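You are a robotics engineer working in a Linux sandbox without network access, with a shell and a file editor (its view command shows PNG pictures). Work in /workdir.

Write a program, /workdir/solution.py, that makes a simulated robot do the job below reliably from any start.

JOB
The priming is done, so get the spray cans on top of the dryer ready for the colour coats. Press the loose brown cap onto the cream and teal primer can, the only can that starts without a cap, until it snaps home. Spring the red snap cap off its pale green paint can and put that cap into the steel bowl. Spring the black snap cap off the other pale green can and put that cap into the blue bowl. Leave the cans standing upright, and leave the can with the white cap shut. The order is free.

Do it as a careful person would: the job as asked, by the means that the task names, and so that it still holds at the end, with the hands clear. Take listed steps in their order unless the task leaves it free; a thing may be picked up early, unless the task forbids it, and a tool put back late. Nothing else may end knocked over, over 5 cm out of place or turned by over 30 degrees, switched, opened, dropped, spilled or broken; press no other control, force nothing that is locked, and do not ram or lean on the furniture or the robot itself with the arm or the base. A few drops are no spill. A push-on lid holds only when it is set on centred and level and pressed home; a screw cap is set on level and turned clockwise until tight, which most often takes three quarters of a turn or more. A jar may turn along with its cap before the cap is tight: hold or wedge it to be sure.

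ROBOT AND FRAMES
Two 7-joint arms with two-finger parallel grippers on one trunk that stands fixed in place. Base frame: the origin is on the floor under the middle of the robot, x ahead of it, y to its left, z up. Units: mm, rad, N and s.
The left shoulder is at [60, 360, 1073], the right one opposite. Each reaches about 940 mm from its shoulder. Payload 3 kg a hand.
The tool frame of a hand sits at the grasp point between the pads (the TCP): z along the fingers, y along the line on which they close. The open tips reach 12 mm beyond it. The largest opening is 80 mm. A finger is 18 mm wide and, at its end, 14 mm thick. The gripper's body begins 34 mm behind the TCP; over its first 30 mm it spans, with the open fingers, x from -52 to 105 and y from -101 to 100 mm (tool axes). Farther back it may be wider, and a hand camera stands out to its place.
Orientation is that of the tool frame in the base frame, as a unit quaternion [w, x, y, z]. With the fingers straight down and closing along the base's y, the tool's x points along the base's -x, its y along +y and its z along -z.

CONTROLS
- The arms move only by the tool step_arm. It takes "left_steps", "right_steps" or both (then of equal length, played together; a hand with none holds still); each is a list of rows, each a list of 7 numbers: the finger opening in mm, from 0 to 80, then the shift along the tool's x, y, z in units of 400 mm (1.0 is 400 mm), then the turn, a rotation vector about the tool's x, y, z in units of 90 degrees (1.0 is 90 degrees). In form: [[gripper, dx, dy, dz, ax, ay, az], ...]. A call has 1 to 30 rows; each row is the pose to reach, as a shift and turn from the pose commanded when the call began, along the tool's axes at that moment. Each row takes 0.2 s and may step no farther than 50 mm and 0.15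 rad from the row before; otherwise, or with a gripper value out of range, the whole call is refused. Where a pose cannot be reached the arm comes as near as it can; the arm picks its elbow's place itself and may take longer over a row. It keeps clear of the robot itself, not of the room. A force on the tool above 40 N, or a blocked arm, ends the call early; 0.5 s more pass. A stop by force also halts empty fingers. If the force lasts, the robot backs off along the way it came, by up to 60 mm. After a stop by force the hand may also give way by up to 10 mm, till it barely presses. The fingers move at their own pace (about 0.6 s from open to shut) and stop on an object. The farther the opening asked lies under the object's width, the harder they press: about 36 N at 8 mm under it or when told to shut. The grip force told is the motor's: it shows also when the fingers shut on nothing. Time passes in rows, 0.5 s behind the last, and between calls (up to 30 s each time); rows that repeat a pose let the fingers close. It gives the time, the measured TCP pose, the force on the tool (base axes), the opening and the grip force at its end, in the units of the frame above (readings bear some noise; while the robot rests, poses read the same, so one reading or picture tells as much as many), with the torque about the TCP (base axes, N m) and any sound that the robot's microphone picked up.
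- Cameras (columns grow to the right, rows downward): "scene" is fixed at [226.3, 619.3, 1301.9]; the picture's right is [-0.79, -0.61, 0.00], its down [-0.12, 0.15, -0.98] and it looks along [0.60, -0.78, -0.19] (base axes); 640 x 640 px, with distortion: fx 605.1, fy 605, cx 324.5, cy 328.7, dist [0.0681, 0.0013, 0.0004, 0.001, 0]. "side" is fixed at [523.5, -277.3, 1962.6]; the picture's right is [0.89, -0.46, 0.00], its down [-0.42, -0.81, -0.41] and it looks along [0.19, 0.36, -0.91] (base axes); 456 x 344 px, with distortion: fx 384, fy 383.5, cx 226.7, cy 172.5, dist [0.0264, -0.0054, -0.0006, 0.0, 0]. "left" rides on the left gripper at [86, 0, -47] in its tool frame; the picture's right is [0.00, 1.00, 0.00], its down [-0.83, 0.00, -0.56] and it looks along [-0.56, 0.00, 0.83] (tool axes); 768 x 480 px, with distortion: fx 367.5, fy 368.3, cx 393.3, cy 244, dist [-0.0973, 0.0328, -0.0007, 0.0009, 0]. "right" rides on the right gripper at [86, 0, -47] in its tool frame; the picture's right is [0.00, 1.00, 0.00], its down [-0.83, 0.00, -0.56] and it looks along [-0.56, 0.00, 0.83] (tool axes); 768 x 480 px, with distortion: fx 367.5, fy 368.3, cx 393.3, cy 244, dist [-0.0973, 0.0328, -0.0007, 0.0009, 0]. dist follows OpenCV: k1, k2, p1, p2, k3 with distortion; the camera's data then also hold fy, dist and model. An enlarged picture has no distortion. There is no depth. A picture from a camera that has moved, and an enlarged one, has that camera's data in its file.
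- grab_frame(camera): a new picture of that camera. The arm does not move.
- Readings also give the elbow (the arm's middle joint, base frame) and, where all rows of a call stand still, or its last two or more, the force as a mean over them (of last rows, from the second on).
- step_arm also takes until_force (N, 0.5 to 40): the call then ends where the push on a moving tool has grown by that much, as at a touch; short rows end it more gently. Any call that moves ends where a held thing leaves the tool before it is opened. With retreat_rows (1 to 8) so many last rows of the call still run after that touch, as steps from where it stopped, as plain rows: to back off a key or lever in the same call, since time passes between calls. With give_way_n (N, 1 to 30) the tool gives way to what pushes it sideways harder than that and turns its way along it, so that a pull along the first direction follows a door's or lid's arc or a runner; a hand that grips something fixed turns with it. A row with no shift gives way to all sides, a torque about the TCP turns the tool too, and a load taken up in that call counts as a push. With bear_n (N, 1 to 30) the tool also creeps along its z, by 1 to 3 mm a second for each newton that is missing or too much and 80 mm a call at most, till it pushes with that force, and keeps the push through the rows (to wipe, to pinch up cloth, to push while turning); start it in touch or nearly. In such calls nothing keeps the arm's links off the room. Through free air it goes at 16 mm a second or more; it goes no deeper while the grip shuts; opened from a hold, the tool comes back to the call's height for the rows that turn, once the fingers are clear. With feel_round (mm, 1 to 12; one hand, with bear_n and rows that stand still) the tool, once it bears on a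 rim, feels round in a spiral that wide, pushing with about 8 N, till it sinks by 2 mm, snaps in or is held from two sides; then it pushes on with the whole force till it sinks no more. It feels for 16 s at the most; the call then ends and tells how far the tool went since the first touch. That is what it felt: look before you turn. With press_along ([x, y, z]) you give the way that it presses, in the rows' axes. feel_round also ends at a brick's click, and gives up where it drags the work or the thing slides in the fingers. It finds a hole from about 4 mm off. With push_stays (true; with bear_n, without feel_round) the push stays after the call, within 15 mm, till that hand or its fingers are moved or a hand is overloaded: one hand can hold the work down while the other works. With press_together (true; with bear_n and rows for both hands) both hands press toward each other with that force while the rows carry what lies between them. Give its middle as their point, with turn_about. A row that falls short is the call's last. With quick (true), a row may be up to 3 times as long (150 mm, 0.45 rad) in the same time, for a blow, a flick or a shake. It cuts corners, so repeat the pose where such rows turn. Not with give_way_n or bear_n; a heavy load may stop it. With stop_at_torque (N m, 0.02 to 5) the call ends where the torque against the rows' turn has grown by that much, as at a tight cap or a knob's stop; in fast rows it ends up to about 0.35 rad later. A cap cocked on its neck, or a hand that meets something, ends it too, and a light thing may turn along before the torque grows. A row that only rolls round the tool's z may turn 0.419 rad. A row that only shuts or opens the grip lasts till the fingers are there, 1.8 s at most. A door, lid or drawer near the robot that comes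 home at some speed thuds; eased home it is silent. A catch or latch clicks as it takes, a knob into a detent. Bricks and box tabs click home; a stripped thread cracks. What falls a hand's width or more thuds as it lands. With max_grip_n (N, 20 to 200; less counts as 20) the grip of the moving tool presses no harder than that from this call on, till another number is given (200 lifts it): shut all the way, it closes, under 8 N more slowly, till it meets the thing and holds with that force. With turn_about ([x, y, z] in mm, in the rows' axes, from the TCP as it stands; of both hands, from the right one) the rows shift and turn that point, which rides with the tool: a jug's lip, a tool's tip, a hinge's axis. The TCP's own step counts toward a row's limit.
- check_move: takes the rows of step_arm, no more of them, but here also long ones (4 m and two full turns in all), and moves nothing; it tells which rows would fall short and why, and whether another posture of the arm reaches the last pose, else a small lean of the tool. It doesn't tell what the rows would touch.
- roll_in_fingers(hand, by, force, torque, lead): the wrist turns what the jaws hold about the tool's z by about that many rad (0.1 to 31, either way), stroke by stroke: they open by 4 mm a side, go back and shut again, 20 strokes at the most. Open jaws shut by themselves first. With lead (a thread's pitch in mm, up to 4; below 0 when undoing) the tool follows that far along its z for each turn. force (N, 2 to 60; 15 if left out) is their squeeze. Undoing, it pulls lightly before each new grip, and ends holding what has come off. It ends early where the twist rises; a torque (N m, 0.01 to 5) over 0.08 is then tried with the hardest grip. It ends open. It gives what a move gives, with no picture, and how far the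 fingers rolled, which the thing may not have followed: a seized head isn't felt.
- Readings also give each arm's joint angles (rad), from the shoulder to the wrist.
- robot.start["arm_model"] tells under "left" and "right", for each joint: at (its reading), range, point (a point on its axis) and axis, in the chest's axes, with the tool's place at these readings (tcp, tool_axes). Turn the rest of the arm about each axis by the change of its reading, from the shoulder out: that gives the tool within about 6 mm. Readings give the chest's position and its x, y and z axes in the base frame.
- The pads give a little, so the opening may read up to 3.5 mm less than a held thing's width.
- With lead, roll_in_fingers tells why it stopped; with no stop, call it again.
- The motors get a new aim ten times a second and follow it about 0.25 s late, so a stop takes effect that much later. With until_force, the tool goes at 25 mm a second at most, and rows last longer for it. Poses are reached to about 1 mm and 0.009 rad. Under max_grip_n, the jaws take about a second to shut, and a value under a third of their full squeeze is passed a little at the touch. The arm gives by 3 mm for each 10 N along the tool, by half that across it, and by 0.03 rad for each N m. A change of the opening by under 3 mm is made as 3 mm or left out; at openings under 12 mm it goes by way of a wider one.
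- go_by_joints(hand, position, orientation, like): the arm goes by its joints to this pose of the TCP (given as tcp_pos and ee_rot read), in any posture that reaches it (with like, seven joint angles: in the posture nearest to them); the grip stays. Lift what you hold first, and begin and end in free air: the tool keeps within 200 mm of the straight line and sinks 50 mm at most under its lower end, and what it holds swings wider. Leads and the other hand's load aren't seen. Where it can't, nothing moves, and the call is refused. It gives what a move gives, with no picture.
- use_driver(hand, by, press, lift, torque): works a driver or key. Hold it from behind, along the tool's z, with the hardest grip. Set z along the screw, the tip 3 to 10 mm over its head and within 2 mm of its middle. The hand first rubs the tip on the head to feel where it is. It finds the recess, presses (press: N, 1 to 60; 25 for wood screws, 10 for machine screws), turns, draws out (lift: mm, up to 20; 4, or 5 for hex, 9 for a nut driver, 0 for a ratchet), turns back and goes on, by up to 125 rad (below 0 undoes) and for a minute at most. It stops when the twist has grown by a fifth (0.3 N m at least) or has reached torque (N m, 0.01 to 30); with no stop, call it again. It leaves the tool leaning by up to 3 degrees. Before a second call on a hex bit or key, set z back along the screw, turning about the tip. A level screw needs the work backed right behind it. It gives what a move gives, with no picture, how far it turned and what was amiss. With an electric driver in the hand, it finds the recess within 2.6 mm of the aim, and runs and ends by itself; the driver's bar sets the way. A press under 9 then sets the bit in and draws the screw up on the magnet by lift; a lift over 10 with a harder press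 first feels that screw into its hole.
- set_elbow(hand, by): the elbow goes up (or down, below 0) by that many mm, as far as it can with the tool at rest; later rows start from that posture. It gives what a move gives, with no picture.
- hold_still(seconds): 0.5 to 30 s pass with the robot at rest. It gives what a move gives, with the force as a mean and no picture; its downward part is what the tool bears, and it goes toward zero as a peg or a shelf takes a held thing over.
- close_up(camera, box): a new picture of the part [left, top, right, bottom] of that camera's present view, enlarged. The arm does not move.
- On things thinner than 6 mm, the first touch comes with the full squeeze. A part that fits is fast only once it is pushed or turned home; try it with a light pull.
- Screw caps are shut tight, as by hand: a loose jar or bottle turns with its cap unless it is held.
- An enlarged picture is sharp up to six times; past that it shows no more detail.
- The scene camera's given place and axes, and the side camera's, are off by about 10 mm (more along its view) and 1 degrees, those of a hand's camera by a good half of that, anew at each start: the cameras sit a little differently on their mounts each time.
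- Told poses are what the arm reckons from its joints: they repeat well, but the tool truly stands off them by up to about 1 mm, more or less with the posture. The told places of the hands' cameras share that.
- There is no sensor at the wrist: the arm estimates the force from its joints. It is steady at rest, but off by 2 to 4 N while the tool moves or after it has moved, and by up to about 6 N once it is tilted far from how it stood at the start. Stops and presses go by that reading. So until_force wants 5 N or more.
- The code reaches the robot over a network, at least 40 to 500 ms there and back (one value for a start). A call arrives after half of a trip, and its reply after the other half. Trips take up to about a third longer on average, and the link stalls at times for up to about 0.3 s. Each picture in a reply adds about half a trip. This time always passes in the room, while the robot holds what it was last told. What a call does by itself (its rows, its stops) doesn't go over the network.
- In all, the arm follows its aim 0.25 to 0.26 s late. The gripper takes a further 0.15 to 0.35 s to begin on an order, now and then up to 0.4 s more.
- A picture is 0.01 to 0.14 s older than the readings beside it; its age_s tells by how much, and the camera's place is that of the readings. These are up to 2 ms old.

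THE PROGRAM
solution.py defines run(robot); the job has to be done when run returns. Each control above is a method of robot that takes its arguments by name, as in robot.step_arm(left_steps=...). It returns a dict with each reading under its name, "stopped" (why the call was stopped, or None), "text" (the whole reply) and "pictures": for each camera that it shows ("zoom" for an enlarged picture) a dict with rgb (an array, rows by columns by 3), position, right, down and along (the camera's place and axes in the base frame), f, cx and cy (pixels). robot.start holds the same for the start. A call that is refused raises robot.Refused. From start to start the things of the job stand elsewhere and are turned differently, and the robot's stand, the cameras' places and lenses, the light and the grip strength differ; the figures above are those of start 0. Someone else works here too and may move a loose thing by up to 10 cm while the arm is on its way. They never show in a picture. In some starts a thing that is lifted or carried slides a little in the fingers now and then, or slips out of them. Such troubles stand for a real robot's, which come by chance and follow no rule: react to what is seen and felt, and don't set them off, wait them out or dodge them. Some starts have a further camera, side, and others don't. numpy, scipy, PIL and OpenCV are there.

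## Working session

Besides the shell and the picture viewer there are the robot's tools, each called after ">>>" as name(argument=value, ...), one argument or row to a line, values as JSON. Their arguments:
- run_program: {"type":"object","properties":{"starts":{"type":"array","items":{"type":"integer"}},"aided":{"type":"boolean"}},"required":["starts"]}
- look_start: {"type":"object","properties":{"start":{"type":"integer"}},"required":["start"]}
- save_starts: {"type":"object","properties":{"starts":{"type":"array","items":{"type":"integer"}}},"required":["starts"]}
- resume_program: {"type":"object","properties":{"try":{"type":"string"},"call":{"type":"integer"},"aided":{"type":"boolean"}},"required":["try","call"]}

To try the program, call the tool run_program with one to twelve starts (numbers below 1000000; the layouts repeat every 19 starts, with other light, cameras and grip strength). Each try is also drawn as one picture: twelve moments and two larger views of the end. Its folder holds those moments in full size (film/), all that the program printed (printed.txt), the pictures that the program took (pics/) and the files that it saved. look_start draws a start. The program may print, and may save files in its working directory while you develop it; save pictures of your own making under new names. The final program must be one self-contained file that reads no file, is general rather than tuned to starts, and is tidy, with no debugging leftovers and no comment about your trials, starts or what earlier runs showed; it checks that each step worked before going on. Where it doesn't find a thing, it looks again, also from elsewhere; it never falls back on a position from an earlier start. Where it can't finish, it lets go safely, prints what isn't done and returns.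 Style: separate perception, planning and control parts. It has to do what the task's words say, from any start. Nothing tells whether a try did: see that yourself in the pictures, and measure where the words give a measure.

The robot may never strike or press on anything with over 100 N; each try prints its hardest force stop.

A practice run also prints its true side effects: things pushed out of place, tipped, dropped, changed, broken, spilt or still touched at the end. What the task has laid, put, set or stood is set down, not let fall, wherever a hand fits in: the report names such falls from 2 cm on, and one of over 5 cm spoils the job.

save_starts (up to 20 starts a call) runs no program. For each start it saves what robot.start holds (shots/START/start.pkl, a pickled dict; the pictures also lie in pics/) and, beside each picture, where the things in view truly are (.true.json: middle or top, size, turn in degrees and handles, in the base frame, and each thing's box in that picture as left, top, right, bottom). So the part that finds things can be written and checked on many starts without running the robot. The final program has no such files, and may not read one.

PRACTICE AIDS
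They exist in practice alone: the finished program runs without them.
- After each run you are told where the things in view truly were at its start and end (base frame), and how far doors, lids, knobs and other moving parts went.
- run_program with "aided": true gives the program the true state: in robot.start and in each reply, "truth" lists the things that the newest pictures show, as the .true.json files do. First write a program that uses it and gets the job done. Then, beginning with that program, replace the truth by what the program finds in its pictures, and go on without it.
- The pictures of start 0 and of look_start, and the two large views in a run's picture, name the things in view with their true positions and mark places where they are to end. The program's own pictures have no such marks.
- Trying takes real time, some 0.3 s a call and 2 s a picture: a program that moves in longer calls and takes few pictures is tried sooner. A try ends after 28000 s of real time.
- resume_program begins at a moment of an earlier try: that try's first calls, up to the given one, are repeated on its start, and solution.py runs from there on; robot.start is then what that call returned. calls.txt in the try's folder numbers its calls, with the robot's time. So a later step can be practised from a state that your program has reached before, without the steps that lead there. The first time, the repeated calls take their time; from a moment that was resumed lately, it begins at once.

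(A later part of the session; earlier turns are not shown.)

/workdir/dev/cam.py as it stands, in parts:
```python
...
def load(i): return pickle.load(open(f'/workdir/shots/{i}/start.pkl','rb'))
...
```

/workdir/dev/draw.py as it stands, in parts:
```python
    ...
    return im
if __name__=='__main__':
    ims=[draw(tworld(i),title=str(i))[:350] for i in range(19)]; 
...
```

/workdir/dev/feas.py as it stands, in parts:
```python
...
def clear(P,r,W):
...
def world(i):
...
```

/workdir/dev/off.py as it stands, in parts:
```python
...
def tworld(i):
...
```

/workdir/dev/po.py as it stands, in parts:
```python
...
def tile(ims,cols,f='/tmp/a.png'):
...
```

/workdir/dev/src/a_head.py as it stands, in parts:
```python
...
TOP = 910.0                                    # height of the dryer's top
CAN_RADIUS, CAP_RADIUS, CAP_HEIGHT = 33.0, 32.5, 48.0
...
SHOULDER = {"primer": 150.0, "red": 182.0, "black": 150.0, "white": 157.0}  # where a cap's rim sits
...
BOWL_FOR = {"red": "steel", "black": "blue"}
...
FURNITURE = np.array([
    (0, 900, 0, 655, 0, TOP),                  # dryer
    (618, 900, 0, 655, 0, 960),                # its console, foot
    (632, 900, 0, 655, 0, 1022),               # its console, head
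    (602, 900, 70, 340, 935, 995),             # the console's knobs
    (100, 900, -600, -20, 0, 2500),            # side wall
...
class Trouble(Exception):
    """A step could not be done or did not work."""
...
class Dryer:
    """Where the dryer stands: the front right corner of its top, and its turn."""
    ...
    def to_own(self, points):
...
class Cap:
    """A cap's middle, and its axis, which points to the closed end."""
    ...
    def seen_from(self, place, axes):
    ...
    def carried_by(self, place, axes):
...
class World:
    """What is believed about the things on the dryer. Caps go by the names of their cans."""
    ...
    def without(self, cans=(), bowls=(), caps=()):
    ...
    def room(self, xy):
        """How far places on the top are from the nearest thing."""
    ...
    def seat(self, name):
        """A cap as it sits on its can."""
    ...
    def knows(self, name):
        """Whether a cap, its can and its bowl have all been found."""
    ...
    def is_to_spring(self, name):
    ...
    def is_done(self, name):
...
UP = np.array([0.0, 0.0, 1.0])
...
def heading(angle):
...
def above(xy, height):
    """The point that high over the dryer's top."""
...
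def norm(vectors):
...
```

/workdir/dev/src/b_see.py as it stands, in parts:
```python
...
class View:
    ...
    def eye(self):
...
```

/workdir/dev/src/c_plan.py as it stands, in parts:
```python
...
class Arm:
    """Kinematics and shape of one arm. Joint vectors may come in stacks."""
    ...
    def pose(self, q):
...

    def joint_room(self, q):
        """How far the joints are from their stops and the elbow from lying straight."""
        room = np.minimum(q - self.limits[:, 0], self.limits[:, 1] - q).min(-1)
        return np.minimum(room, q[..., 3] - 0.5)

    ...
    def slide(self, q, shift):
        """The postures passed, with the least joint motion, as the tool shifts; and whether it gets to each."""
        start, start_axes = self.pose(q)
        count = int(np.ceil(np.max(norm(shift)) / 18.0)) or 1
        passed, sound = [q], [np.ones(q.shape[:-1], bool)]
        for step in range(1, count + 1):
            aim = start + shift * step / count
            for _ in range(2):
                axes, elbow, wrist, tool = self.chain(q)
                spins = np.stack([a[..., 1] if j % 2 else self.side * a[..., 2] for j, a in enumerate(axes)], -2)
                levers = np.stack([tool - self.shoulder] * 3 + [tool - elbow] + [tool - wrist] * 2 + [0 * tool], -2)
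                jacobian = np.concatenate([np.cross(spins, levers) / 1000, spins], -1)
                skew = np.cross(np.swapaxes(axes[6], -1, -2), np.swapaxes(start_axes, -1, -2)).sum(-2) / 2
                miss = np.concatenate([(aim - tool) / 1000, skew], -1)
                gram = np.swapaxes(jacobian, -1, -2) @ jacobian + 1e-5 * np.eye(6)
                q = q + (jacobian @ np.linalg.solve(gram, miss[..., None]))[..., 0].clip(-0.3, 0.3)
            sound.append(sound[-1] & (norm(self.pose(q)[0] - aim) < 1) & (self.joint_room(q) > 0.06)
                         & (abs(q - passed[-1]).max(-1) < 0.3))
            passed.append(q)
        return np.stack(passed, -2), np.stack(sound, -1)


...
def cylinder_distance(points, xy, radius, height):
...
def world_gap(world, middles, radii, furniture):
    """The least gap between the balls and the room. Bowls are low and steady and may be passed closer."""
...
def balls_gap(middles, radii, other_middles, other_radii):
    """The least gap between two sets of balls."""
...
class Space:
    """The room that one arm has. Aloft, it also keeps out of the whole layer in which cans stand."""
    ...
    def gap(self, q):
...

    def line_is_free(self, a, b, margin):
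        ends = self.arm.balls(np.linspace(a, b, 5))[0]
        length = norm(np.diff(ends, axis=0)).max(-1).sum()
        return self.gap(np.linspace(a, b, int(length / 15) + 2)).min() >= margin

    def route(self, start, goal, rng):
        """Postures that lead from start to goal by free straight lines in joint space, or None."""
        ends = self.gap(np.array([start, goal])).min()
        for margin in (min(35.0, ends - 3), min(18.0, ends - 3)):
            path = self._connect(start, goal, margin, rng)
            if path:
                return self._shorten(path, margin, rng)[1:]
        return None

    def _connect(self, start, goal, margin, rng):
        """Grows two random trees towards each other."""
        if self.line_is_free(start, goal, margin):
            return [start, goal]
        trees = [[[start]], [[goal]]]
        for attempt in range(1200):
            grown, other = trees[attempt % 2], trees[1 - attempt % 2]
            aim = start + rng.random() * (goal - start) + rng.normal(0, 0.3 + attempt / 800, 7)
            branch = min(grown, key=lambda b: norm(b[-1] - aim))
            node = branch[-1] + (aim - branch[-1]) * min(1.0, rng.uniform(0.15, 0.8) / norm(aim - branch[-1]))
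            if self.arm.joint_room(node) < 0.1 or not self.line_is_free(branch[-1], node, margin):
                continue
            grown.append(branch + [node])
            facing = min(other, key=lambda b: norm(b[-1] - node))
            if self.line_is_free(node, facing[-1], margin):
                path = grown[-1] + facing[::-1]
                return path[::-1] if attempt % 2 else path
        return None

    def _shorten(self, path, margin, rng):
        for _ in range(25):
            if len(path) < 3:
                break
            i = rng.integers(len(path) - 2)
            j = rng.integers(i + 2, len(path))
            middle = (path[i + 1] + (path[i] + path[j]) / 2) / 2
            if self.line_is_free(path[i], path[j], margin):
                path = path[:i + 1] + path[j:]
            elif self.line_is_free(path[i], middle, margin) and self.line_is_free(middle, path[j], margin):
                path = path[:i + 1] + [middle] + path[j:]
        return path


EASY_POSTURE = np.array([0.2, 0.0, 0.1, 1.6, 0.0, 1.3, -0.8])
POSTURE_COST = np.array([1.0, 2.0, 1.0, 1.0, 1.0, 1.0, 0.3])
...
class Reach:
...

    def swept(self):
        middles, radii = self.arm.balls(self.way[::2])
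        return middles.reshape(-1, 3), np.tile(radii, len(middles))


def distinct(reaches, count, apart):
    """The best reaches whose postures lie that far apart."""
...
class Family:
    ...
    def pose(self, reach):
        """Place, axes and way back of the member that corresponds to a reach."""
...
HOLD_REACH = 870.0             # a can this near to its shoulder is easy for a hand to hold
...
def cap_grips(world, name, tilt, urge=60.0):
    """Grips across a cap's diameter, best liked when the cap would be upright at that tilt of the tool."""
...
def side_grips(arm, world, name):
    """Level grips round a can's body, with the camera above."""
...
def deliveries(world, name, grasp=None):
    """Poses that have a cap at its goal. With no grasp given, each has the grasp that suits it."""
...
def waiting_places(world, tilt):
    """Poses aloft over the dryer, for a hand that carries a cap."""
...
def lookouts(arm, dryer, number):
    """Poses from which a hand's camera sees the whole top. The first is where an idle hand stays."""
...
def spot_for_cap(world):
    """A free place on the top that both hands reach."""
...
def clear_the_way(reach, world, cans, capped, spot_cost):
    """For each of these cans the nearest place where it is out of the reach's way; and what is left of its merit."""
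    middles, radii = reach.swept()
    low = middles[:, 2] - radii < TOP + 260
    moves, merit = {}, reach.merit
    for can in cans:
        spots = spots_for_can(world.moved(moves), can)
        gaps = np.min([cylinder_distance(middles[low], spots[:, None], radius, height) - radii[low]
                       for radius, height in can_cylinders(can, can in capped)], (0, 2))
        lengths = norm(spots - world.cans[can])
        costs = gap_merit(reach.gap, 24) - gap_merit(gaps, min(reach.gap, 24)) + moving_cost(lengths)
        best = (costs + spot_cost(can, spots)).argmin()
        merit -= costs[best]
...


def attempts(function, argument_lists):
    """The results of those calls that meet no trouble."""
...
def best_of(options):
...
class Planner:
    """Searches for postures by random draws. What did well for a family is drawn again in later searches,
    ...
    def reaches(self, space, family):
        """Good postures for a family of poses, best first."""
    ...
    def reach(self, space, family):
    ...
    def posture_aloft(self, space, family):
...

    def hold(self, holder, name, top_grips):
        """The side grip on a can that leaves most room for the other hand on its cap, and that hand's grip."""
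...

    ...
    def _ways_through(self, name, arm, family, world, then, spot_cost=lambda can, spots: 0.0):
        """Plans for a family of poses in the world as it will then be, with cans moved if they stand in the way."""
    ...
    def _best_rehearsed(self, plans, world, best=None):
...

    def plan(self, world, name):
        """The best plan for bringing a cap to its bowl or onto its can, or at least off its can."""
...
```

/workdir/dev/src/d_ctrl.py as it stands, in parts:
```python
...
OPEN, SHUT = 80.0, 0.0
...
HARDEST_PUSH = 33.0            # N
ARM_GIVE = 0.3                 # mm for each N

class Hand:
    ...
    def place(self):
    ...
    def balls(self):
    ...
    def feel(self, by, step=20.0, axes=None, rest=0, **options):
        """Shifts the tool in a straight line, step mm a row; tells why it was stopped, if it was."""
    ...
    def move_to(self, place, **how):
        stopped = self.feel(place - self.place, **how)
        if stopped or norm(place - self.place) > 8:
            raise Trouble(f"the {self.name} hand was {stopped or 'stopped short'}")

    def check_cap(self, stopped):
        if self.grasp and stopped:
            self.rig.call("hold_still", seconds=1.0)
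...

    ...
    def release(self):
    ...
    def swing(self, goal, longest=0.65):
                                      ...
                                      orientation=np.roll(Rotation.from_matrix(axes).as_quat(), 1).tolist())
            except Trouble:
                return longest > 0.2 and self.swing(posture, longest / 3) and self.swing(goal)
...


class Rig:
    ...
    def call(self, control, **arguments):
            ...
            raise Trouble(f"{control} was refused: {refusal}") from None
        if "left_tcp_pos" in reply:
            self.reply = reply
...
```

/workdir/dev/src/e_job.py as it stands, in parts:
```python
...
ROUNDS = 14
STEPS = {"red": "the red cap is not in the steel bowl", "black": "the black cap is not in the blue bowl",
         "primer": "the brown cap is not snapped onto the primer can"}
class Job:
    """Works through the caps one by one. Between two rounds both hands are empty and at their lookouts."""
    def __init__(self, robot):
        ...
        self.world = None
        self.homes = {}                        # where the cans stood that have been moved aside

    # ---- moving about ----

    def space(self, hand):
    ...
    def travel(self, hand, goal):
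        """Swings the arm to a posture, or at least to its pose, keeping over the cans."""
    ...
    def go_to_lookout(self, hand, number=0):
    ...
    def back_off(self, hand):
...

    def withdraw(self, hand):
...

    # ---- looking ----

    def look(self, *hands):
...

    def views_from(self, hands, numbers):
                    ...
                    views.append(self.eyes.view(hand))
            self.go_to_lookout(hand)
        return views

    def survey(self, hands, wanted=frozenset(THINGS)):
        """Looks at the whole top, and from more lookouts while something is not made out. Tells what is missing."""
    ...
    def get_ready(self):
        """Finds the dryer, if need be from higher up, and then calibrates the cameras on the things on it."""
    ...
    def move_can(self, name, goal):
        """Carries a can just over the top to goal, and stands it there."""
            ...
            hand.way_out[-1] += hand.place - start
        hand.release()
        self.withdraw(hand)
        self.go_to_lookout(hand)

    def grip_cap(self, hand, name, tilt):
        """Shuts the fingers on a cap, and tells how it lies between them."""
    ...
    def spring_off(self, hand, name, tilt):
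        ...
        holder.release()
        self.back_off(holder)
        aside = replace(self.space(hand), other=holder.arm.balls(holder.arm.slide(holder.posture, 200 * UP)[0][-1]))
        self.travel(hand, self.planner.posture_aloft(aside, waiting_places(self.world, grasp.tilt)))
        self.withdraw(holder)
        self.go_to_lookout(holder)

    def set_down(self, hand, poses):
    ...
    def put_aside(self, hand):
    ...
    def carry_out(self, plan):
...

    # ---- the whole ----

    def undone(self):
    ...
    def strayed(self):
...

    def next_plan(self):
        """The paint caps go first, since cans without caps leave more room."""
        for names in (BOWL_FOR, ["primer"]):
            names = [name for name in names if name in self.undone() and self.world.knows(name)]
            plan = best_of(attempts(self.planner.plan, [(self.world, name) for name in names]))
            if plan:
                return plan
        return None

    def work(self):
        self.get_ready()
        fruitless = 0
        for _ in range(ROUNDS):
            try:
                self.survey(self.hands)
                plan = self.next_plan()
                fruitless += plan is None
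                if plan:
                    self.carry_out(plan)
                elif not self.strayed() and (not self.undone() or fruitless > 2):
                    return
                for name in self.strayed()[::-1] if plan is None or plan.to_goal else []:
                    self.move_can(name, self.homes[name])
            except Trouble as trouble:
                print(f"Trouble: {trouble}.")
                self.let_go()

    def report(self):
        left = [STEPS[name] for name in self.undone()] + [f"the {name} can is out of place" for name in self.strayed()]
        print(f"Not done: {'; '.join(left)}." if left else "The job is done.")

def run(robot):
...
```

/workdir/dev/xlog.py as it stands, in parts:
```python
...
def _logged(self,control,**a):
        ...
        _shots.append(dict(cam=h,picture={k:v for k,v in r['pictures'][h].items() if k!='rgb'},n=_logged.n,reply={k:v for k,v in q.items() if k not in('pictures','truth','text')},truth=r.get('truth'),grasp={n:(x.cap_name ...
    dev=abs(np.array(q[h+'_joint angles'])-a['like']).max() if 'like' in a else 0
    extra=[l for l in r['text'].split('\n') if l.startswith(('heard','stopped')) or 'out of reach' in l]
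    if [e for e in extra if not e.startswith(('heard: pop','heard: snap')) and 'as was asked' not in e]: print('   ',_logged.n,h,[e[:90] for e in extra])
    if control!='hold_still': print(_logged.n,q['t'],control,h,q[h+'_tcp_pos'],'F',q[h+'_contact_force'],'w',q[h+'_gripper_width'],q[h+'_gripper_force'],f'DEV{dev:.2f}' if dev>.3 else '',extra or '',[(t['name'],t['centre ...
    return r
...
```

View /workdir/runs/016_start43/film.png

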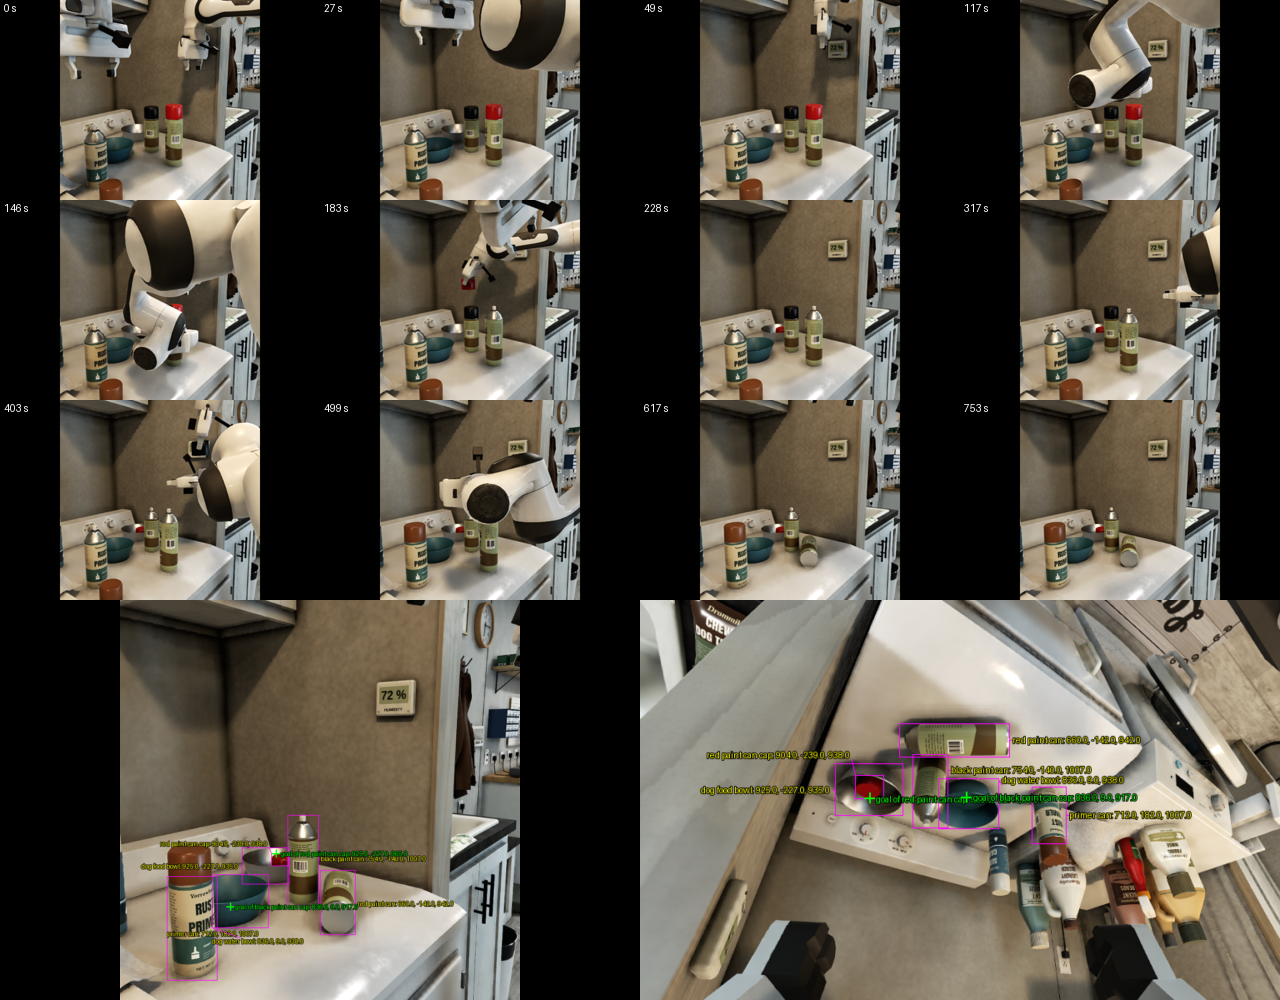

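```bash
cd /workdir && for s in 45 46; do echo == $s; sed -e 's/  *\[(.primer can.*//' runs/016_start$s/log.txt | grep -v "^# follow\|take_stock" | grep -A16 -m1 "heard: snap" | cut -c1-150; done; cat dev/tplan.py; sed -n 1,60p dev/data.py | cut -c1-200
```

```text
== 45
260 429.1 step_arm left [840.9, 220.0, 1096.8] F [-2.0, 2.7, 20.9] w 60.8 36.1  ['heard: snap'] 
261 430.1 step_arm left [841.1, 219.8, 1096.8] F [-2.1, 1.9, 12.7] w 60.8 36.5   
262 432.6 step_arm left [841.0, 219.7, 1096.8] F [-0.6, -0.2, 0.2] w 79.8 0.0   
263 434.7 step_arm left [842.8, 219.6, 1152.2] F [0.7, -0.8, -0.9] w 79.8 0.1   
264 435.5 step_arm left [841.5, 219.3, 1161.3] F [0.6, -1.2, -0.5] w 79.8 0.1   
265 437.2 step_arm left [787.6, 213.6, 1202.7] F [1.5, -0.7, -0.6] w 79.8 0.1   
266 439.0 go_by_joints left [706.3, 221.3, 1294.2] F [-0.7, 0.4, 0.2] w 79.8 0.0   
267 440.6 go_by_joints left [612.5, 236.3, 1361.9] F [1.6, 0.0, 1.2] w 79.8 0.2   
268 442.2 go_by_joints left [511.5, 255.1, 1401.6] F [0.6, -0.6, 0.4] w 79.8 0.1   
269 444.5 go_by_joints left [410.4, 276.4, 1414.5] F [0.9, 0.5, 0.0] w 79.8 0.1   
271 445.6 grab_frame left [410.4, 276.5, 1414.4] F [0.9, 0.6, -0.1] w 79.8 0.1
273 446.8 grab_frame right [409.9, -259.5, 1414.3] F [1.5, 0.1, 0.3] w 80.0 0.1
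== 46
254 478.5 step_arm left [750.2, 166.0, 1096.5] F [-1.1, 0.8, 23.0] w 61.2 38.5  ['heard: snap'] 
255 479.9 step_arm left [750.2, 166.0, 1096.5] F [-1.2, 0.5, 14.1] w 61.2 38.1   
256 482.5 step_arm left [750.1, 166.0, 1096.5] F [-0.8, -0.4, 0.8] w 79.9 0.0   
257 484.7 step_arm left [751.7, 166.3, 1153.5] F [-1.4, 0.6, -1.4] w 79.9 0.0   
258 485.6 step_arm left [750.5, 166.4, 1163.5] F [-1.0, 1.3, -1.6] w 79.9 0.0   
259 486.9 step_arm left [745.6, 170.0, 1179.0] F [-0.6, 0.7, -2.3] w 79.9 0.0   
260 488.8 go_by_joints left [628.9, 120.4, 1301.4] F [-0.3, 0.7, -1.1] w 79.9 0.1   
261 490.6 go_by_joints left [501.2, 122.4, 1384.8] F [0.1, 1.9, -0.6] w 79.9 0.1   
262 492.2 go_by_joints left [390.8, 164.9, 1422.2] F [0.0, 1.7, -0.2] w 79.9 0.0   
263 493.9 go_by_joints left [311.6, 225.5, 1413.7] F [-1.4, -0.1, -0.9] w 79.9 0.0   
265 495.2 grab_frame left [311.8, 225.4, 1414.0] F [-1.2, 0.1, -1.1] w 79.9 0.1
267 496.9 grab_frame right [310.2, -308.9, 1415.7] F [-0.1, -0.5, 1.3] w 79.9 0.0
exec(open('/workdir/dev/off.py').read())
import time
seed=int(sys.argv[2]) if len(sys.argv)>2 else 0
rng=np.random.default_rng(seed)
def limiter(sp,way):
    g=sp.gap(way).min(); W=sp.world; out=[]
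    for n in W.cans:
        if replace(sp,world=W.without([n])).gap(way).min()>g+.5: out.append(n)
    for n in W.bowls:
        if replace(sp,world=replace(W,bowls={k:v for k,v in W.bowls.items() if k!=n})).gap(way).min()>g+.5: out.append(n)
    if sp.other and replace(sp,other=None).gap(way).min()>g+.5: out.append('arm')
    return f'{g:.0f}'+(''.join(out) if g<18 else '')
for i in eval(sys.argv[1]):
    W=tworld(i); t0=time.time(); print('== layout',i)
    todo=['red','black','primer']; P=Planner([AL,AR]); P.rng=rng
    for it in range(8):
        if not todo: break
        cands=[n for n in todo if n!='primer'] or todo
        pl=list(attempts(P.plan,[(W,n) for n in cands]))
        if not pl: print('   NO PLAN',cands); todo=[t for t in todo if t not in cands]; continue
        d=max(pl,key=lambda p:p.merit); n=d.name
        msg=f'   {n} {d.arm.name} tilt {d.tilt or 0:.2f} merit {d.merit:.0f} '
        try:
            for c,g in d.moves.items():
                r=P.best_can_move(W,c,g); msg+=f'[move {c} {g-W.cans[c]} {r.arm.name} gap {r.gap:.0f} m {r.merit:.0f}] '; W=W.moved({c:g})
            o=AL if d.arm is AR else AR; fam=cap_grips(W,n,d.tilt)
            if n in W.capped:
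                h,p=P.hold(Space(o,W),n,fam); msg+=f'hold {limiter(Space(o,W.without([n])),h.way)} '
                sp=Space(d.arm,W,o.balls(h.posture))
            else: sp=Space(d.arm,W); p=P.reach(sp,fam)
            msg+=f'pull {limiter(fam.near(sp),p.way)} tilt {p.values[1]:.2f} '
            g=usual_grasp(p.values[1]); W3=W.without(caps=[n])
            if not d.to_goal:
                sp=np.mgrid[135:560:20,60:590:20].reshape(2,-1).T+W.dryer.corner; k=(np.minimum(W3.room(sp),110)-0.2*norm(sp-[550,0])).argmax(); W3.caps[n]=Cap(above(sp[k],24),UP); W=W3; print(msg,'PUT DOWN',sp[k]); continue
            fam=deliveries(W3,n,g)
            sp=Space(d.arm,W3,None,g); r=P.reach(sp,fam); msg+=f'drop {limiter(fam.near(sp),r.way)} tilt {r.values[1]:.2f} room {d.arm.joint_room(r.way).min():.2f}'+(f' short {r.values[4]:.0f}' if n!='primer' and r.values[4]>0.5 else '')
            print(msg); W=W3; todo.remove(n)
        except Trouble as e: print(msg,'FAIL',e)
    print('   time',round(time.time()-t0,1),flush=True)
import pickle,glob,json,os,numpy as np,cv2
def runs(pat='01[123]_*'):
    return sorted(glob.glob('/workdir/runs/'+pat),key=lambda d:int(d.split('start')[-1]))
def shots(d,limit=70):
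    S=pickle.load(open(d+'/shots.pkl','rb')); F=[f for f in sorted(glob.glob(d+'/pics/*.png')) if not os.path.basename(f).startswith('000')]
    known={}; out=[]
    for s,f in zip(S,F):
        assert f.endswith(s['cam']+'.png'),(d,f,s['n'])
        j=json.load(open(f[:-4]+'.json'))
        assert abs(np.array(j['position'])-s['picture']['position']).max()<0.2,(f,s['n'])
        s['file']=f; s['seen']={t['name']:t for t in s['truth'] or []}; known={**known,**s['seen']}; s['known']=known; out.append(s)
    return out[:limit]
def rgb(s): return np.ascontiguousarray(cv2.imread(s['file'])[:,:,::-1])
```

```bash
cd /workdir && cat dev/off.py | cut -c1-260
```

```text
import sys; sys.path.insert(0,'/workdir/dev')
import cam
from cam import load,truth,OFF
for f in ('a_head','b_see','c_plan','d_ctrl','e_job'):
    try: exec(compile(open(f'/workdir/dev/src/{f}.py').read(),f,'exec'))
    except FileNotFoundError: pass
np.set_printoptions(precision=2,suppress=True,linewidth=200)
TN={'primer':'primer can','red':'red paint can','black':'black paint can','steel':'dog food bowl','blue':'dog water bowl'}
def tworld(i):
    th=truth(i%19); g=lambda n:np.array(th[n]['centre'][:2]); o=np.array(OFF[i%19],float)
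    return World(Dryer(o+[500,-370],0.),{**{n:g(TN[n]) for n in('primer','red','black')},'white':o+[990,200]},{n:g(TN[n]) for n in('steel','blue')},{'primer':Cap(above(o+[660,210],24),UP)})
ST=load(0); AL,AR=Arm('left',ST),Arm('right',ST)
```

```bash
cd /workdir && cat > /tmp/t6.py <<'EOF'
exec(open('/workdir/dev/off.py').read())
W=tworld(6); W=W.without(caps=['red']); W.caps['red']=Cap(above(W.bowls['steel'],28),UP)
for loose in (0,1):
    if loose: W=W.without(caps=['black']); W.caps['black']=Cap(above((538,-53),24),UP)
    P=Planner([AL,AR]); R=Planner._rehearse
    def reh(self,plan,world,urge):
        m=f'  {plan.arm.name} t{plan.tilt:.2f} m{plan.merit:.0f} goal {plan.to_goal} { {k:(v-world.cans[k]).tolist() for k,v in plan.moves.items()} } urge {urge}'
        try: r=R(self,plan,world,urge); print(m,'->',round(r.tilt,2),round(r.merit)); return r
        except Trouble as e: print(m,'FAIL',e); raise
    Planner._rehearse=reh
    p=P.plan(W,'black'); print('chosen',p.arm.name,p.tilt,p.merit,p.to_goal,p.moves); Planner._rehearse=R
EOF
OMP_NUM_THREADS=1 python /tmp/t6.py
```

```text
  left t-0.65 m-9 goal True {'black': [-36.0, -84.0], 'primer': [-24.0, 36.0]} urge 60.0 -> -0.65 -12
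  left t-0.65 m-9 goal True {'black': [-36.0, -84.0], 'primer': [-24.0, 36.0]} urge 8.0 -> -0.61 -12
chosen left -0.610172600251506 -11.652912200764005 True {'black': array([541., -12.]), 'primer': array([655., 182.])}
  left t-0.65 m-9 goal True {'black': [12.0, 36.0], 'primer': [0.0, 36.0]} urge 60.0 FAIL no hand can move the primer can
  left t-0.65 m-9 goal True {'black': [12.0, 36.0], 'primer': [0.0, 36.0]} urge 8.0 FAIL no hand can move the primer can
  left t-0.72 m-13 goal True {'primer': [0.0, 24.0]} urge 60.0 FAIL no hand can move the primer can
  left t-0.72 m-13 goal True {'primer': [0.0, 24.0]} urge 8.0 FAIL no hand can move the primer can
  left t-0.71 m-13 goal True {'black': [12.0, 12.0]} urge 60.0 -> -0.52 -25
  left t-0.71 m-13 goal True {'black': [12.0, 12.0]} urge 8.0 -> -0.52 -25
  left t-0.74 m-14 goal True {'red': [0.0, -12.0]} urge 60.0 -> -0.52 -21
  left t-0.74 m-14 goal True {'red': [0.0, -12.0]} urge 8.0 -> -0.52 -21
  right t-0.79 m-14 goal True {'red': [-12.0, -24.0]} urge 60.0 -> -0.52 -25
  right t-0.79 m-14 goal True {'red': [-12.0, -24.0]} urge 8.0 -> -0.52 -21
  right t0.94 m-17 goal True {'red': [0.0, -60.0]} urge 60.0 -> 0.8 -31
  right t0.94 m-17 goal True {'red': [0.0, -60.0]} urge 8.0 -> 0.8 -31
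chosen right -0.5218218403422666 -20.705562245617717 True {'red': array([ 636., -133.])}
```

```bash
cd /workdir && cp -r dev/src dev/src_bak1 && python - <<'EOF'
import re
def sub(path, old, new):
    s=open(path).read(); assert s.count(old)==1,(path,old[:50],s.count(old)); open(path,'w').write(s.replace(old,new))
P='dev/src/c_plan.py'
s=open(P).read()
a=s.index('    def line_is_free(self, a, b, margin):'); b=s.index('EASY_POSTURE =')
new='''    def route(self, start, goal, rng):
        """Postures that lead from start to goal by free straight lines in joint space, or None.
        Near its ends the route may be as narrow as these are."""
        ends = np.array([start, goal])
        end_gaps = self.gap(ends) - 3
        for margin in (np.clip(end_gaps.min(), 20.0, 35.0), 12.0):
            def is_free(a, b):
                length = norm(np.diff(self.arm.balls(np.linspace(a, b, 5))[0], axis=0)).max(-1).sum()
                q = np.linspace(a, b, int(length / 15) + 2)
                return (self.gap(q) >= np.minimum(margin, (end_gaps + 40 * norm(q[:, None] - ends)).min(1))).all()
            path = connect(self.arm, start, goal, is_free, rng)
            if path:
                return shorten(path, is_free, rng)[1:]
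        return None


def connect(arm, start, goal, is_free, rng):
    """Grows two random trees towards each other."""
    if is_free(start, goal):
        return [start, goal]
    trees = [[[start]], [[goal]]]
    for attempt in range(1200):
        grown, other = trees[attempt % 2], trees[1 - attempt % 2]
        aim = start + rng.random() * (goal - start) + rng.normal(0, 0.3 + attempt / 800, 7)
        branch = min(grown, key=lambda b: norm(b[-1] - aim))
        node = branch[-1] + (aim - branch[-1]) * min(1.0, rng.uniform(0.15, 0.8) / norm(aim - branch[-1]))
        if arm.joint_room(node) < 0.1 or not is_free(branch[-1], node):
            continue
        grown.append(branch + [node])
        facing = min(other, key=lambda b: norm(b[-1] - node))
        if is_free(node, facing[-1]):
            path = grown[-1] + facing[::-1]
            return path[::-1] if attempt % 2 else path
    return None


def shorten(path, is_free, rng):
    for _ in range(25):
        if len(path) < 3:
            break
        i = rng.integers(len(path) - 2)
        j = rng.integers(i + 2, len(path))
        middle = (path[i + 1] + (path[i] + path[j]) / 2) / 2
        if is_free(path[i], path[j]):
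            path = path[:i + 1] + path[j:]
        elif is_free(path[i], middle) and is_free(middle, path[j]):
            path = path[:i + 1] + [middle] + path[j:]
    return path


'''
s=s[:a]+new+s[b:]
a=s.index('    def plan(self, world, name):')
s=s[:a]+'''    def _ways_to_goal(self, world, name, arm):
        def too_far(can, spots):
            beyond = (norm(spots - self.other(arm).shoulder[:2]) - HOLD_REACH).clip(0)
            return 0.5 * beyond if can == name and world.is_to_spring(name) else 0.0
        return self._ways_through(name, arm, deliveries(world, name), world, world.without(caps=[name]), too_far)

    def _ways_to_cap(self, world, name, arm, tilt):
        """Plans that make room for this arm to take the cap, or for the other to hold its can meanwhile."""
        if world.is_to_spring(name):
            ways = self._ways_through(name, self.other(arm), side_grips(self.other(arm), world, name), world, world)
        else:
            ways = self._ways_through(name, arm, cap_grips(world, name, tilt, 3.0), world, world)
        return [replace(way, arm=arm, tilt=tilt, merit=min(0.0, way.merit - 24)) for way in ways]

    def plan(self, world, name):
        """The best plan for bringing a cap to its bowl or onto its can, or to a place from which that is easier."""
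        plans = [plan for arm in self.arms for plan in self._ways_to_goal(world, name, arm)]
        ideal, best = best_of(plans), self._best_rehearsed(plans, world)

        def is_wanting():
            return ideal and (best is None or best.merit < ideal.merit - 15)
        if is_wanting():
            ways = [way for arm in self.arms for way in self._ways_to_cap(world, name, arm, ideal.tilt)]
            best = self._best_rehearsed([replace(way, merit=way.merit + ideal.merit) for way in ways], world, best)
            cap, cleared = world.cap(name), world.without(caps=[name])
            rested = Cap(above(spot_for_cap(cleared), CAP_HEIGHT / 2), UP)
            if is_wanting() and (norm(cap.middle - rested.middle) > 50 or cap.axis[2] < 0.9):
                for onward in attempts(self.plan, [(replace(cleared, caps={**cleared.caps, name: rested}), name)]):
                    ways = [replace(way, tilt=0.2, merit=way.merit + onward.merit - 8, to_goal=False) for way in ways]
                    best = self._best_rehearsed(ways, world, best)
        if best is None:
            raise Trouble(f"there is no way to get on with the {name} can's cap")
        return best


'''
open(P,'w').write(s)
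sub(P,'''    def swept(self):
        middles, radii = self.arm.balls(self.way[::2])
        return middles.reshape(-1, 3), np.tile(radii, len(middles))

''','')
sub(P,'''    def joint_room(self, q):''','''    def swept(self, postures):
        middles, radii = self.balls(postures)
        return middles.reshape(-1, 3), np.tile(radii, len(middles))

    def joint_room(self, q):''')
sub(P,'reach.swept()','reach.arm.swept(reach.way[::2])')
sub(P,'''    def hold(self, holder, name, top_grips):''','''    def way_home(self, space, posture, is_low):
        """Some postures on an arm's likely way to where it stays when idle."""
        rise = self.rise(space, posture) if is_low else None
        rise = posture[None] if rise is None else rise
        home = self.posture_aloft(space, lookouts(space.arm, space.world.dryer, 0))
        return np.vstack([rise[:-1:4], np.linspace(rise[-1], home, 7)])

    def hold(self, holder, name, top_grips):''')

C='dev/src/d_ctrl.py'
sub(C,'ARM_GIVE = 0.3 ','ARM_GIVE = 0.55')
sub(C,'''        stopped = self.feel(place - self.place, **how)
        if stopped or norm(place - self.place) > 8:
            raise Trouble(f"the {self.name} hand was {stopped or 'stopped short'}")
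''','''        for _ in range(2):
            stopped = self.feel(place - self.place, **how)
            if stopped:
                raise Trouble(f"the {self.name} hand was {stopped}")
            if norm(place - self.place) < 6:
                return
        raise Trouble(f"the {self.name} hand fell short")
''')

J='dev/src/e_job.py'
sub(J,'''        self.homes = {}                        # where the cans stood that have been moved aside
''','''        self.homes = {}                        # where the cans stood that have been moved aside
        self.tries = dict.fromkeys(STEPS, 0)
''')
sub(J,'''    # ---- looking ----
''','''    def make_way(self, hand):
        """Takes a hand to a place aloft that leaves the other arm's way home free, or at least its first part."""
        other = self.rig.other(hand)
        way = self.planner.way_home(Space(other.arm, self.world), other.posture, bool(other.way_out))
        places = waiting_places(self.world, hand.grasp.tilt if hand.grasp else 0.0)
        spaces = (replace(self.space(hand), other=other.arm.swept(part)) for part in (way, way[:-4]))
        for posture in attempts(self.planner.posture_aloft, ((space, places) for space in spaces)):
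            return self.travel(hand, posture)

    def retire(self, hand):
        """Takes an empty hand back to its lookout."""
        other = self.rig.other(hand)
        if hand.lookout != 0:
            self.back_off(hand)
            if other.lookout != 0:
                self.make_way(other)
            self.withdraw(hand)
            self.go_to_lookout(hand)

    # ---- looking ----
''')
sub(J,'''        hand.release()
        self.withdraw(hand)
        self.go_to_lookout(hand)

    def grip_cap''','''        hand.release()
        self.retire(hand)

    def grip_cap''')
sub(J,'''        self.back_off(holder)
        aside = replace(self.space(hand), other=holder.arm.balls(holder.arm.slide(holder.posture, 200 * UP)[0][-1]))
        self.travel(hand, self.planner.posture_aloft(aside, waiting_places(self.world, grasp.tilt)))
        self.withdraw(holder)
        self.go_to_lookout(holder)
''','''        self.retire(holder)
''')
s=open(J).read()
a=s.index('        self.go_to_lookout(hand)\n\n    def let_go'); b=s.index('    # ---- the whole ----')
s=s[:a]+'''        self.retire(hand)

    def settle(self):
        """Empties both hands safely and takes them back to their lookouts."""
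        upper, lower = sorted(self.hands, key=lambda hand: -hand.place[2])
        for hand in (upper, lower):
            if hand.opening == SHUT and not hand.grasp:
                hand.release()
        first, last = (upper, lower) if lower.grasp else (lower, upper)
        self.withdraw(last)
        self.retire(first)
        if last.grasp:
            self.put_aside(last)
        self.retire(last)

'''+s[b:]
a=s.index('    def next_plan(self):'); b=s.index('    def report(self):')
s=s[:a]+'''    def next_plan(self):
        """The paint caps go first, since cans without caps leave more room; but a cap that keeps failing waits."""
        ranks = {name: (self.tries[name] // 3, name not in BOWL_FOR) for name in self.undone() if self.world.knows(name)}
        for rank in sorted(set(ranks.values())):
            plan = best_of(attempts(self.planner.plan, [(self.world, name) for name in ranks if ranks[name] == rank]))
            if plan:
                self.tries[plan.name] += 1
                return plan
        return None

    def work(self):
        self.get_ready()
        fruitless = 0
        for _ in range(ROUNDS):
            try:
                self.settle()
                self.survey(self.hands)
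                plan = self.next_plan()
                fruitless += plan is None
                if plan:
                    self.carry_out(plan)
                elif not self.strayed() and (not self.undone() or fruitless > 2):
                    return
                for name in self.strayed()[::-1] if plan is None or plan.to_goal else []:
                    self.move_can(name, self.homes[name])
            except Trouble as trouble:
                print(f"Trouble: {trouble}.")
        self.settle()

'''+s[b:]
open(J,'w').write(s)
EOF
cat > dev/sim.py <<'EOF'
"""kinematic simulation of the job's logic: sim.py "<layouts>" seed [move=p] [slip=p] [stop=p] [v]"""
exec(open('/workdir/dev/off.py').read())
import time,copy,io,contextlib,traceback
seed=int(sys.argv[2]); OPT={k:float(v) for k,v in (a.split('=') for a in sys.argv[3:] if '=' in a)}; V='v' in sys.argv[3:]
class Sim:
    class Refused(Exception): pass
    def __init__(s,i,rng):
        s.st=load(i%19); s.rng=rng; s.W=tworld(i); s.home=dict(s.W.cans); s.arms={n:Arm(n,s.st) for n in('left','right')}
        s.q={n:np.array(s.st[n+'_joint angles'],float) for n in s.arms}; s.w={n:80. for n in s.arms}; s.held={n:None for n in s.arms}
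        s.n=0; s.ev=[]; s.worst={}; s.text=''; s.moved=0; s.slipped=0; s.stops=0; s.start={**s.st,**s.reply()}
    def reply(s,stopped=None):
        s.n+=1; r={'stopped':stopped,'text':s.text,'t':s.n}; s.text=''
        for n,a in s.arms.items():
            p,R=a.pose(s.q[n]); r.update({n+'_tcp_pos':p,n+'_ee_rot':np.roll(Rotation.from_matrix(R).as_quat(),1),n+'_joint angles':s.q[n].copy(),n+'_contact_force':np.zeros(3),n+'_gripper_width':s.w[n]})
        return r
    def hit(s,what,g):
        if g<-1 and g<s.worst.get(what,(0,0))[0]: s.worst[what]=(round(float(g)),s.n)
    def put(s,n,q):
        s.q[n]=q; a=s.arms[n]; p,R=a.pose(q); h=s.held[n]; W=s.W; o='left' if n=='right' else 'right'
        if h and h[0]=='can': W.cans[h[1]]=(p+R@h[2])[:2]
        if h and h[0]=='cap':
            c=h[2].carried_by(p,R)
            if h[1] in W.capped and c.middle[2]>W.seat(h[1]).middle[2]+10:
                if h[1] in W.fast:
                    s.text+='heard: pop\n'
                    if not(s.held[o] and s.held[o][:2]==('can',h[1])): s.ev.append('UNHELD')
                W.capped.discard(h[1]); W.fast.discard(h[1])
            if h[1]=='primer' and 'primer' not in W.capped and norm(c.middle-W.seat('primer').middle)<3: s.text+='heard: snap\n'; W.capped.add('primer'); W.fast.add('primer')
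            for k,xy in W.cans.items():
                if k!=h[1]: s.hit(f'cap-{k}',cylinder_distance(c.middle,xy,33,SHOULDER[k]+40)-30)
        m,r=a.balls(q); fing=np.zeros(len(r),bool); fing[-6:]=1
        for k,xy in W.cans.items():
            for rad,hh in can_cylinders(k,k in W.capped):
                g=cylinder_distance(m,xy,rad,hh)-r; s.hit(f'{n}-{k}',(g+8*fing).min())
        if h and h[0]=='can': s.hit('can-room',W.without([h[1]]).room(W.cans[h[1]])-33)
        s.hit(f'{n}-room',world_gap(World(W.dryer,{},W.bowls),m,r,FURNITURE)); s.hit('arm-arm',balls_gap(m,r,*s.arms[o].balls(s.q[o])))
        for k,c in W.caps.items(): s.hit(f'{n}-{k}cap',(norm(m-c.middle)-r-30+8*fing).min())
    def free_spot(s,W,xy,radius,far):
        for _ in range(200):
            t=xy+s.rng.uniform(*far)*heading(s.rng.uniform(0,6.3))[:2]; own=W.dryer.to_own(np.append(t,0))[:2]
            if W.room(t)>radius+5 and (own>[100+radius-33,radius+20]).all() and (own<[600-radius,640-radius]).all():
                if all((cylinder_distance(m,t,radius,230)-r).min()>40 for m,r in (a.balls(s.q[n]) for n,a in s.arms.items())): return t
    def chance(s,n):
        W=s.W
        if s.n>30 and not s.moved and s.rng.random()<OPT.get('move',0) and not any(s.held.values()):
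            k=s.rng.choice(['red','black','primer','pcap','steel','blue']); t=None
            if k in W.cans: t=s.free_spot(W.without([k]),W.cans[k],33,(40,100))
            elif k=='pcap' and 'primer' in W.caps: t=s.free_spot(W.without(caps=['primer']),W.caps['primer'].middle[:2],33,(40,100))
            elif k in W.bowls and all(norm(c.middle[:2]-W.bowls[k])>70 for c in W.caps.values()): t=s.free_spot(W.without(bowls=[k]),W.bowls[k],85,(40,100))
            if t is not None:
                s.moved=1; s.ev.append(f'moved {k}@{s.n}')
                if k in W.cans: s.home[k]=s.home[k]+t-W.cans[k]; W.cans[k]=t
                elif k=='pcap': W.caps['primer']=Cap(above(t,24),UP)
                else: W.bowls[k]=t
        h=s.held[n]
        if h and h[0]=='cap' and h[1] not in W.capped and not s.slipped and s.rng.random()<OPT.get('slip',0):
            t=s.free_spot(W,s.arms[n].pose(s.q[n])[0][:2],41,(0,150))
            if t is not None:
                how=s.rng.choice(['up','lying','lying','down']); s.slipped=1; s.ev.append(f'slip {h[1]} {how}@{s.n}')
                W.caps[h[1]]=Cap(above(t,32.5),heading(s.rng.uniform(0,6.3))) if how=='lying' else Cap(above(t,24),UP*(1 if how=='up' else -1)); s.held[n]=None; s.w[n]=0.
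                return 'stopped: the held thing left the tool'
        if s.n>40 and s.stops<2 and s.rng.random()<OPT.get('stop',0): s.stops+=1; s.ev.append(f'stop@{s.n}'); return 'stopped: blocked'
    def hold_still(s,seconds): return s.reply()
    def go_by_joints(s,hand,position,orientation,like):
        stop=s.chance(hand)
        for q in np.linspace(s.q[hand],like,8)[1:4 if stop else None]: s.put(hand,q)
        return s.reply(stop)
    def step_arm(s,left_steps=None,right_steps=None,**o):
        n='left' if left_steps else 'right'; rows=np.array(left_steps or right_steps); a=s.arms[n]; p,R=a.pose(s.q[n]); W=s.W; h=s.held[n]
        assert len(rows)<=30 and norm(np.diff(np.vstack([[0]*3,rows[:,1:4]]),axis=0)).max()*400<=50
        if rows[0,0]>40 and s.w[n]<70:
            s.w[n]=80.; s.held[n]=None
            if h and h[0]=='can' and abs((p+R@h[2])[2]-TOP)>3: s.ev.append('CAN DROPPED')
            if h and h[0]=='cap' and h[1] not in W.capped:
                c=h[2].carried_by(p,R); up=abs(c.axis[2])>.6; inb=any(norm(c.middle[:2]-b)<60 for b in W.bowls.values()); z=(24 if up else 32.5)+4*inb
                if c.middle[2]-TOP-z>20: s.ev.append(f'FALL {c.middle[2]-TOP-z:.0f}')
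                W.caps[h[1]]=Cap(above(c.middle,z),UP*np.sign(c.axis[2]) if up else np.append(c.axis[:2]/norm(c.axis[:2]),0))
        elif rows[0,0]<40 and s.w[n]>70:
            s.w[n]=0.
            for k in ('red','black','primer'):
                if (k in W.capped or k in W.caps) and norm(W.cap(k).middle-p)<30: s.held[n]=('cap',k,W.cap(k).seen_from(p,R)); W.caps.pop(k,None); s.w[n]=63.; break
                if norm(W.cans[k]-p[:2])<12 and p[2]<TOP+SHOULDER[k]: s.held[n]=('can',k,(above(W.cans[k],0)-p)@R); s.w[n]=64.; break
        shift=R@rows[-1,1:4]*400; stop=None
        if norm(shift)>.01:
            stop=s.chance(n) if norm(shift)>20 else None
            way,ok=a.slide(s.q[n],shift*(.5 if stop else 1))
            for q in way[ok][1:]: s.put(n,q)
        if norm(rows[-1,4:])>.003 and not stop:
            p2=a.pose(s.q[n])[0]; R2=R@Rotation.from_rotvec(rows[-1,4:]*np.pi/2).as_matrix(); q=s.q[n]
            def f(q): pp,RR=a.pose(q); return np.r_[(p2-pp)/1000,Rotation.from_matrix(R2@RR.T).as_rotvec()]
            for _ in range(3): q=q-np.linalg.pinv(np.array([(f(q+d)-f(q))/1e-4 for d in 1e-4*np.eye(7)]).T,1e-2)@f(q)
            s.put(n,q)
        return s.reply(stop)
class Eyes:
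    def __init__(s,rig): s.rig=rig; s.R=rig.robot; s.bias={}
    def view(s,hand): return hand
    def find_dryer(s,v): return Dryer(s.R.W.dryer.corner+s.R.rng.normal(0,2,2),s.R.rng.normal(0,.004))
    def calibrate(s,W,v): s.take_stock(W,v)
    def follow(s,W,v):
        T=s.R.W; nz=lambda:s.R.rng.normal(0,.5,2); W.cans.update({k:x+nz() for k,x in T.cans.items()}); W.bowls.update({k:x+nz() for k,x in T.bowls.items()})
        W.caps.update({k:Cap(c.middle+[*nz(),0],c.axis) for k,c in T.caps.items() if k in W.caps})
        for h in v:
            t=s.R.held[h.name]
            if h.grasp and t: h.grasp=t[2]
        return set()
    def take_stock(s,W,v):
        T=s.R.W; W.caps.clear(); W.caps.update(T.caps); W.capped.clear(); W.capped.update(T.capped); s.follow(W,v); return set()
_co=Job.carry_out; _mc=Job.move_can
def co(j,p): j.rig.robot.ev.append(f"{p.name[0]}{p.arm.name[0].upper()}{p.merit:.0f}"+''.join('+'+k[0] for k in p.moves)+('' if p.to_goal else 'A')); return _co(j,p)
Job.carry_out=co
if __name__=='__main__':
  for i in eval(sys.argv[1]):
    S=Sim(i,np.random.default_rng([seed,i])); t0=time.process_time(); out=io.StringIO()
    _pi=Planner.__init__
    def pi(p,a): _pi(p,a); p.rng=np.random.default_rng([seed,i,1])
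    Planner.__init__=pi
    with contextlib.redirect_stdout(out):
        try: run(S)
        except Exception: print('CRASH',traceback.format_exc()[-600:])
    Planner.__init__=_pi
    ok=all(S.W.is_done(k) for k in STEPS) and all(norm(S.W.cans[k]-S.home[k])<50 for k in S.home) and not any(S.held.values())
    msg=[l.replace('Trouble: ','')[:70 if 'CRASH' not in out.getvalue() else 200] for l in out.getvalue().splitlines() if 'job is done' not in l and 'stopped: ' not in l and 'slipped' not in l]
    print(i,'ok' if ok else 'FAILED',f'{time.process_time()-t0:.0f}s n{S.n}',' '.join(S.ev),S.worst or '',' | '.join(dict.fromkeys(msg)),flush=True)
EOF
export OMP_NUM_THREADS=1; (timeout 560 python dev/sim.py "[5,0,2,7]" 0 > /tmp/s1.txt 2>&1 & timeout 560 python dev/sim.py "[6,4,1,8]" 0 > /tmp/s2.txt 2>&1; wait); cat /tmp/s1.txt /tmp/s2.txt
```

```text
5 ok 72s n178 bR1+rA rR12 bL19 pL30  
0 ok 28s n154 bL9 rR6+r pL27  
2 ok 28s n166 bR23 rR16+r pL30  
7 ok 32s n170 rR14 bL-2+r pL21  
6 ok 94s n147 rR21 bR-21+r pL28  
4 ok 43s n161 rR24 bL6+b pL29  
1 ok 62s n145 rR25 rR25 rR25 bL9 pL22 rR25 rR25 rR25 rR25 rR25 rR25 rR25  the left hand has no way to the red can's side.
8 ok 36s n164 rR22 bR-11+b pL29  
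```

```bash
cd /workdir && cat > /tmp/t1.py <<'EOF'
import sys; sys.argv=['x','[1]','0']
__name__='m'; exec(open('/workdir/dev/sim.py').read())
S=Sim(1,np.random.default_rng([0,1])); J=Job(S); J.planner.rng=np.random.default_rng([0,1,1]); J.get_ready(); W=J.world; print(W.cans,W.dryer)
L,R=J.hands; print('R',R.place,R.posture,'L',L.place)
for other in (None,R.balls()):
  for k in range(2):
    sp=Space(L.arm,W,other); g=side_grips(L.arm,W,'red'); rs=J.planner.reaches(sp,g); print(len(rs),[(round(r.gap),round(r.merit),J.planner.rise(sp,r.entry) is not None) for r in distinct(rs,8,.25)])
    if rs: print(rs[0].posture,rs[0].values)
p=J.planner.plan(W,'red'); print(p)
EOF
OMP_NUM_THREADS=1 python /tmp/t1.py
```

```text
{'primer': array([491.49, 109.71]), 'red': array([ 496.99, -185.8 ]), 'black': array([531.  , -74.34]), 'white': array([840.97, 200.01])} Dryer(corner=array([ 350.21, -371.96]), yaw=-0.00326991329968927)
R [ 273.19 -303.34 1415.13] [ 1.89 -1.25 -0.24  1.92 -0.68  2.21  0.72] L [ 271.65  217.65 1418.96]
80 [(31, 27, True), (35, 26, True), (34, 26, True), (44, 26, True), (39, 26, True), (44, 26, True), (34, 26, True), (36, 26, True)]
[ 1.34  0.73 -0.18  1.57 -1.43  1.55 -0.86] [  0.44   0.   100.68  -0.86]
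80 [(31, 27, True), (35, 27, True), (31, 27, True), (35, 26, True), (44, 26, True), (35, 26, True), (35, 26, True), (39, 26, True)]
[ 1.34  0.73 -0.18  1.57 -1.43  1.55 -0.86] [  0.44   0.   100.68  -0.86]
0 []
0 []
Plan(name='red', moves={}, arm=<m.Arm object at 0x7f8458967410>, tilt=np.float64(0.19645908792321004), merit=np.float64(25.2851978101268), to_goal=True)
```

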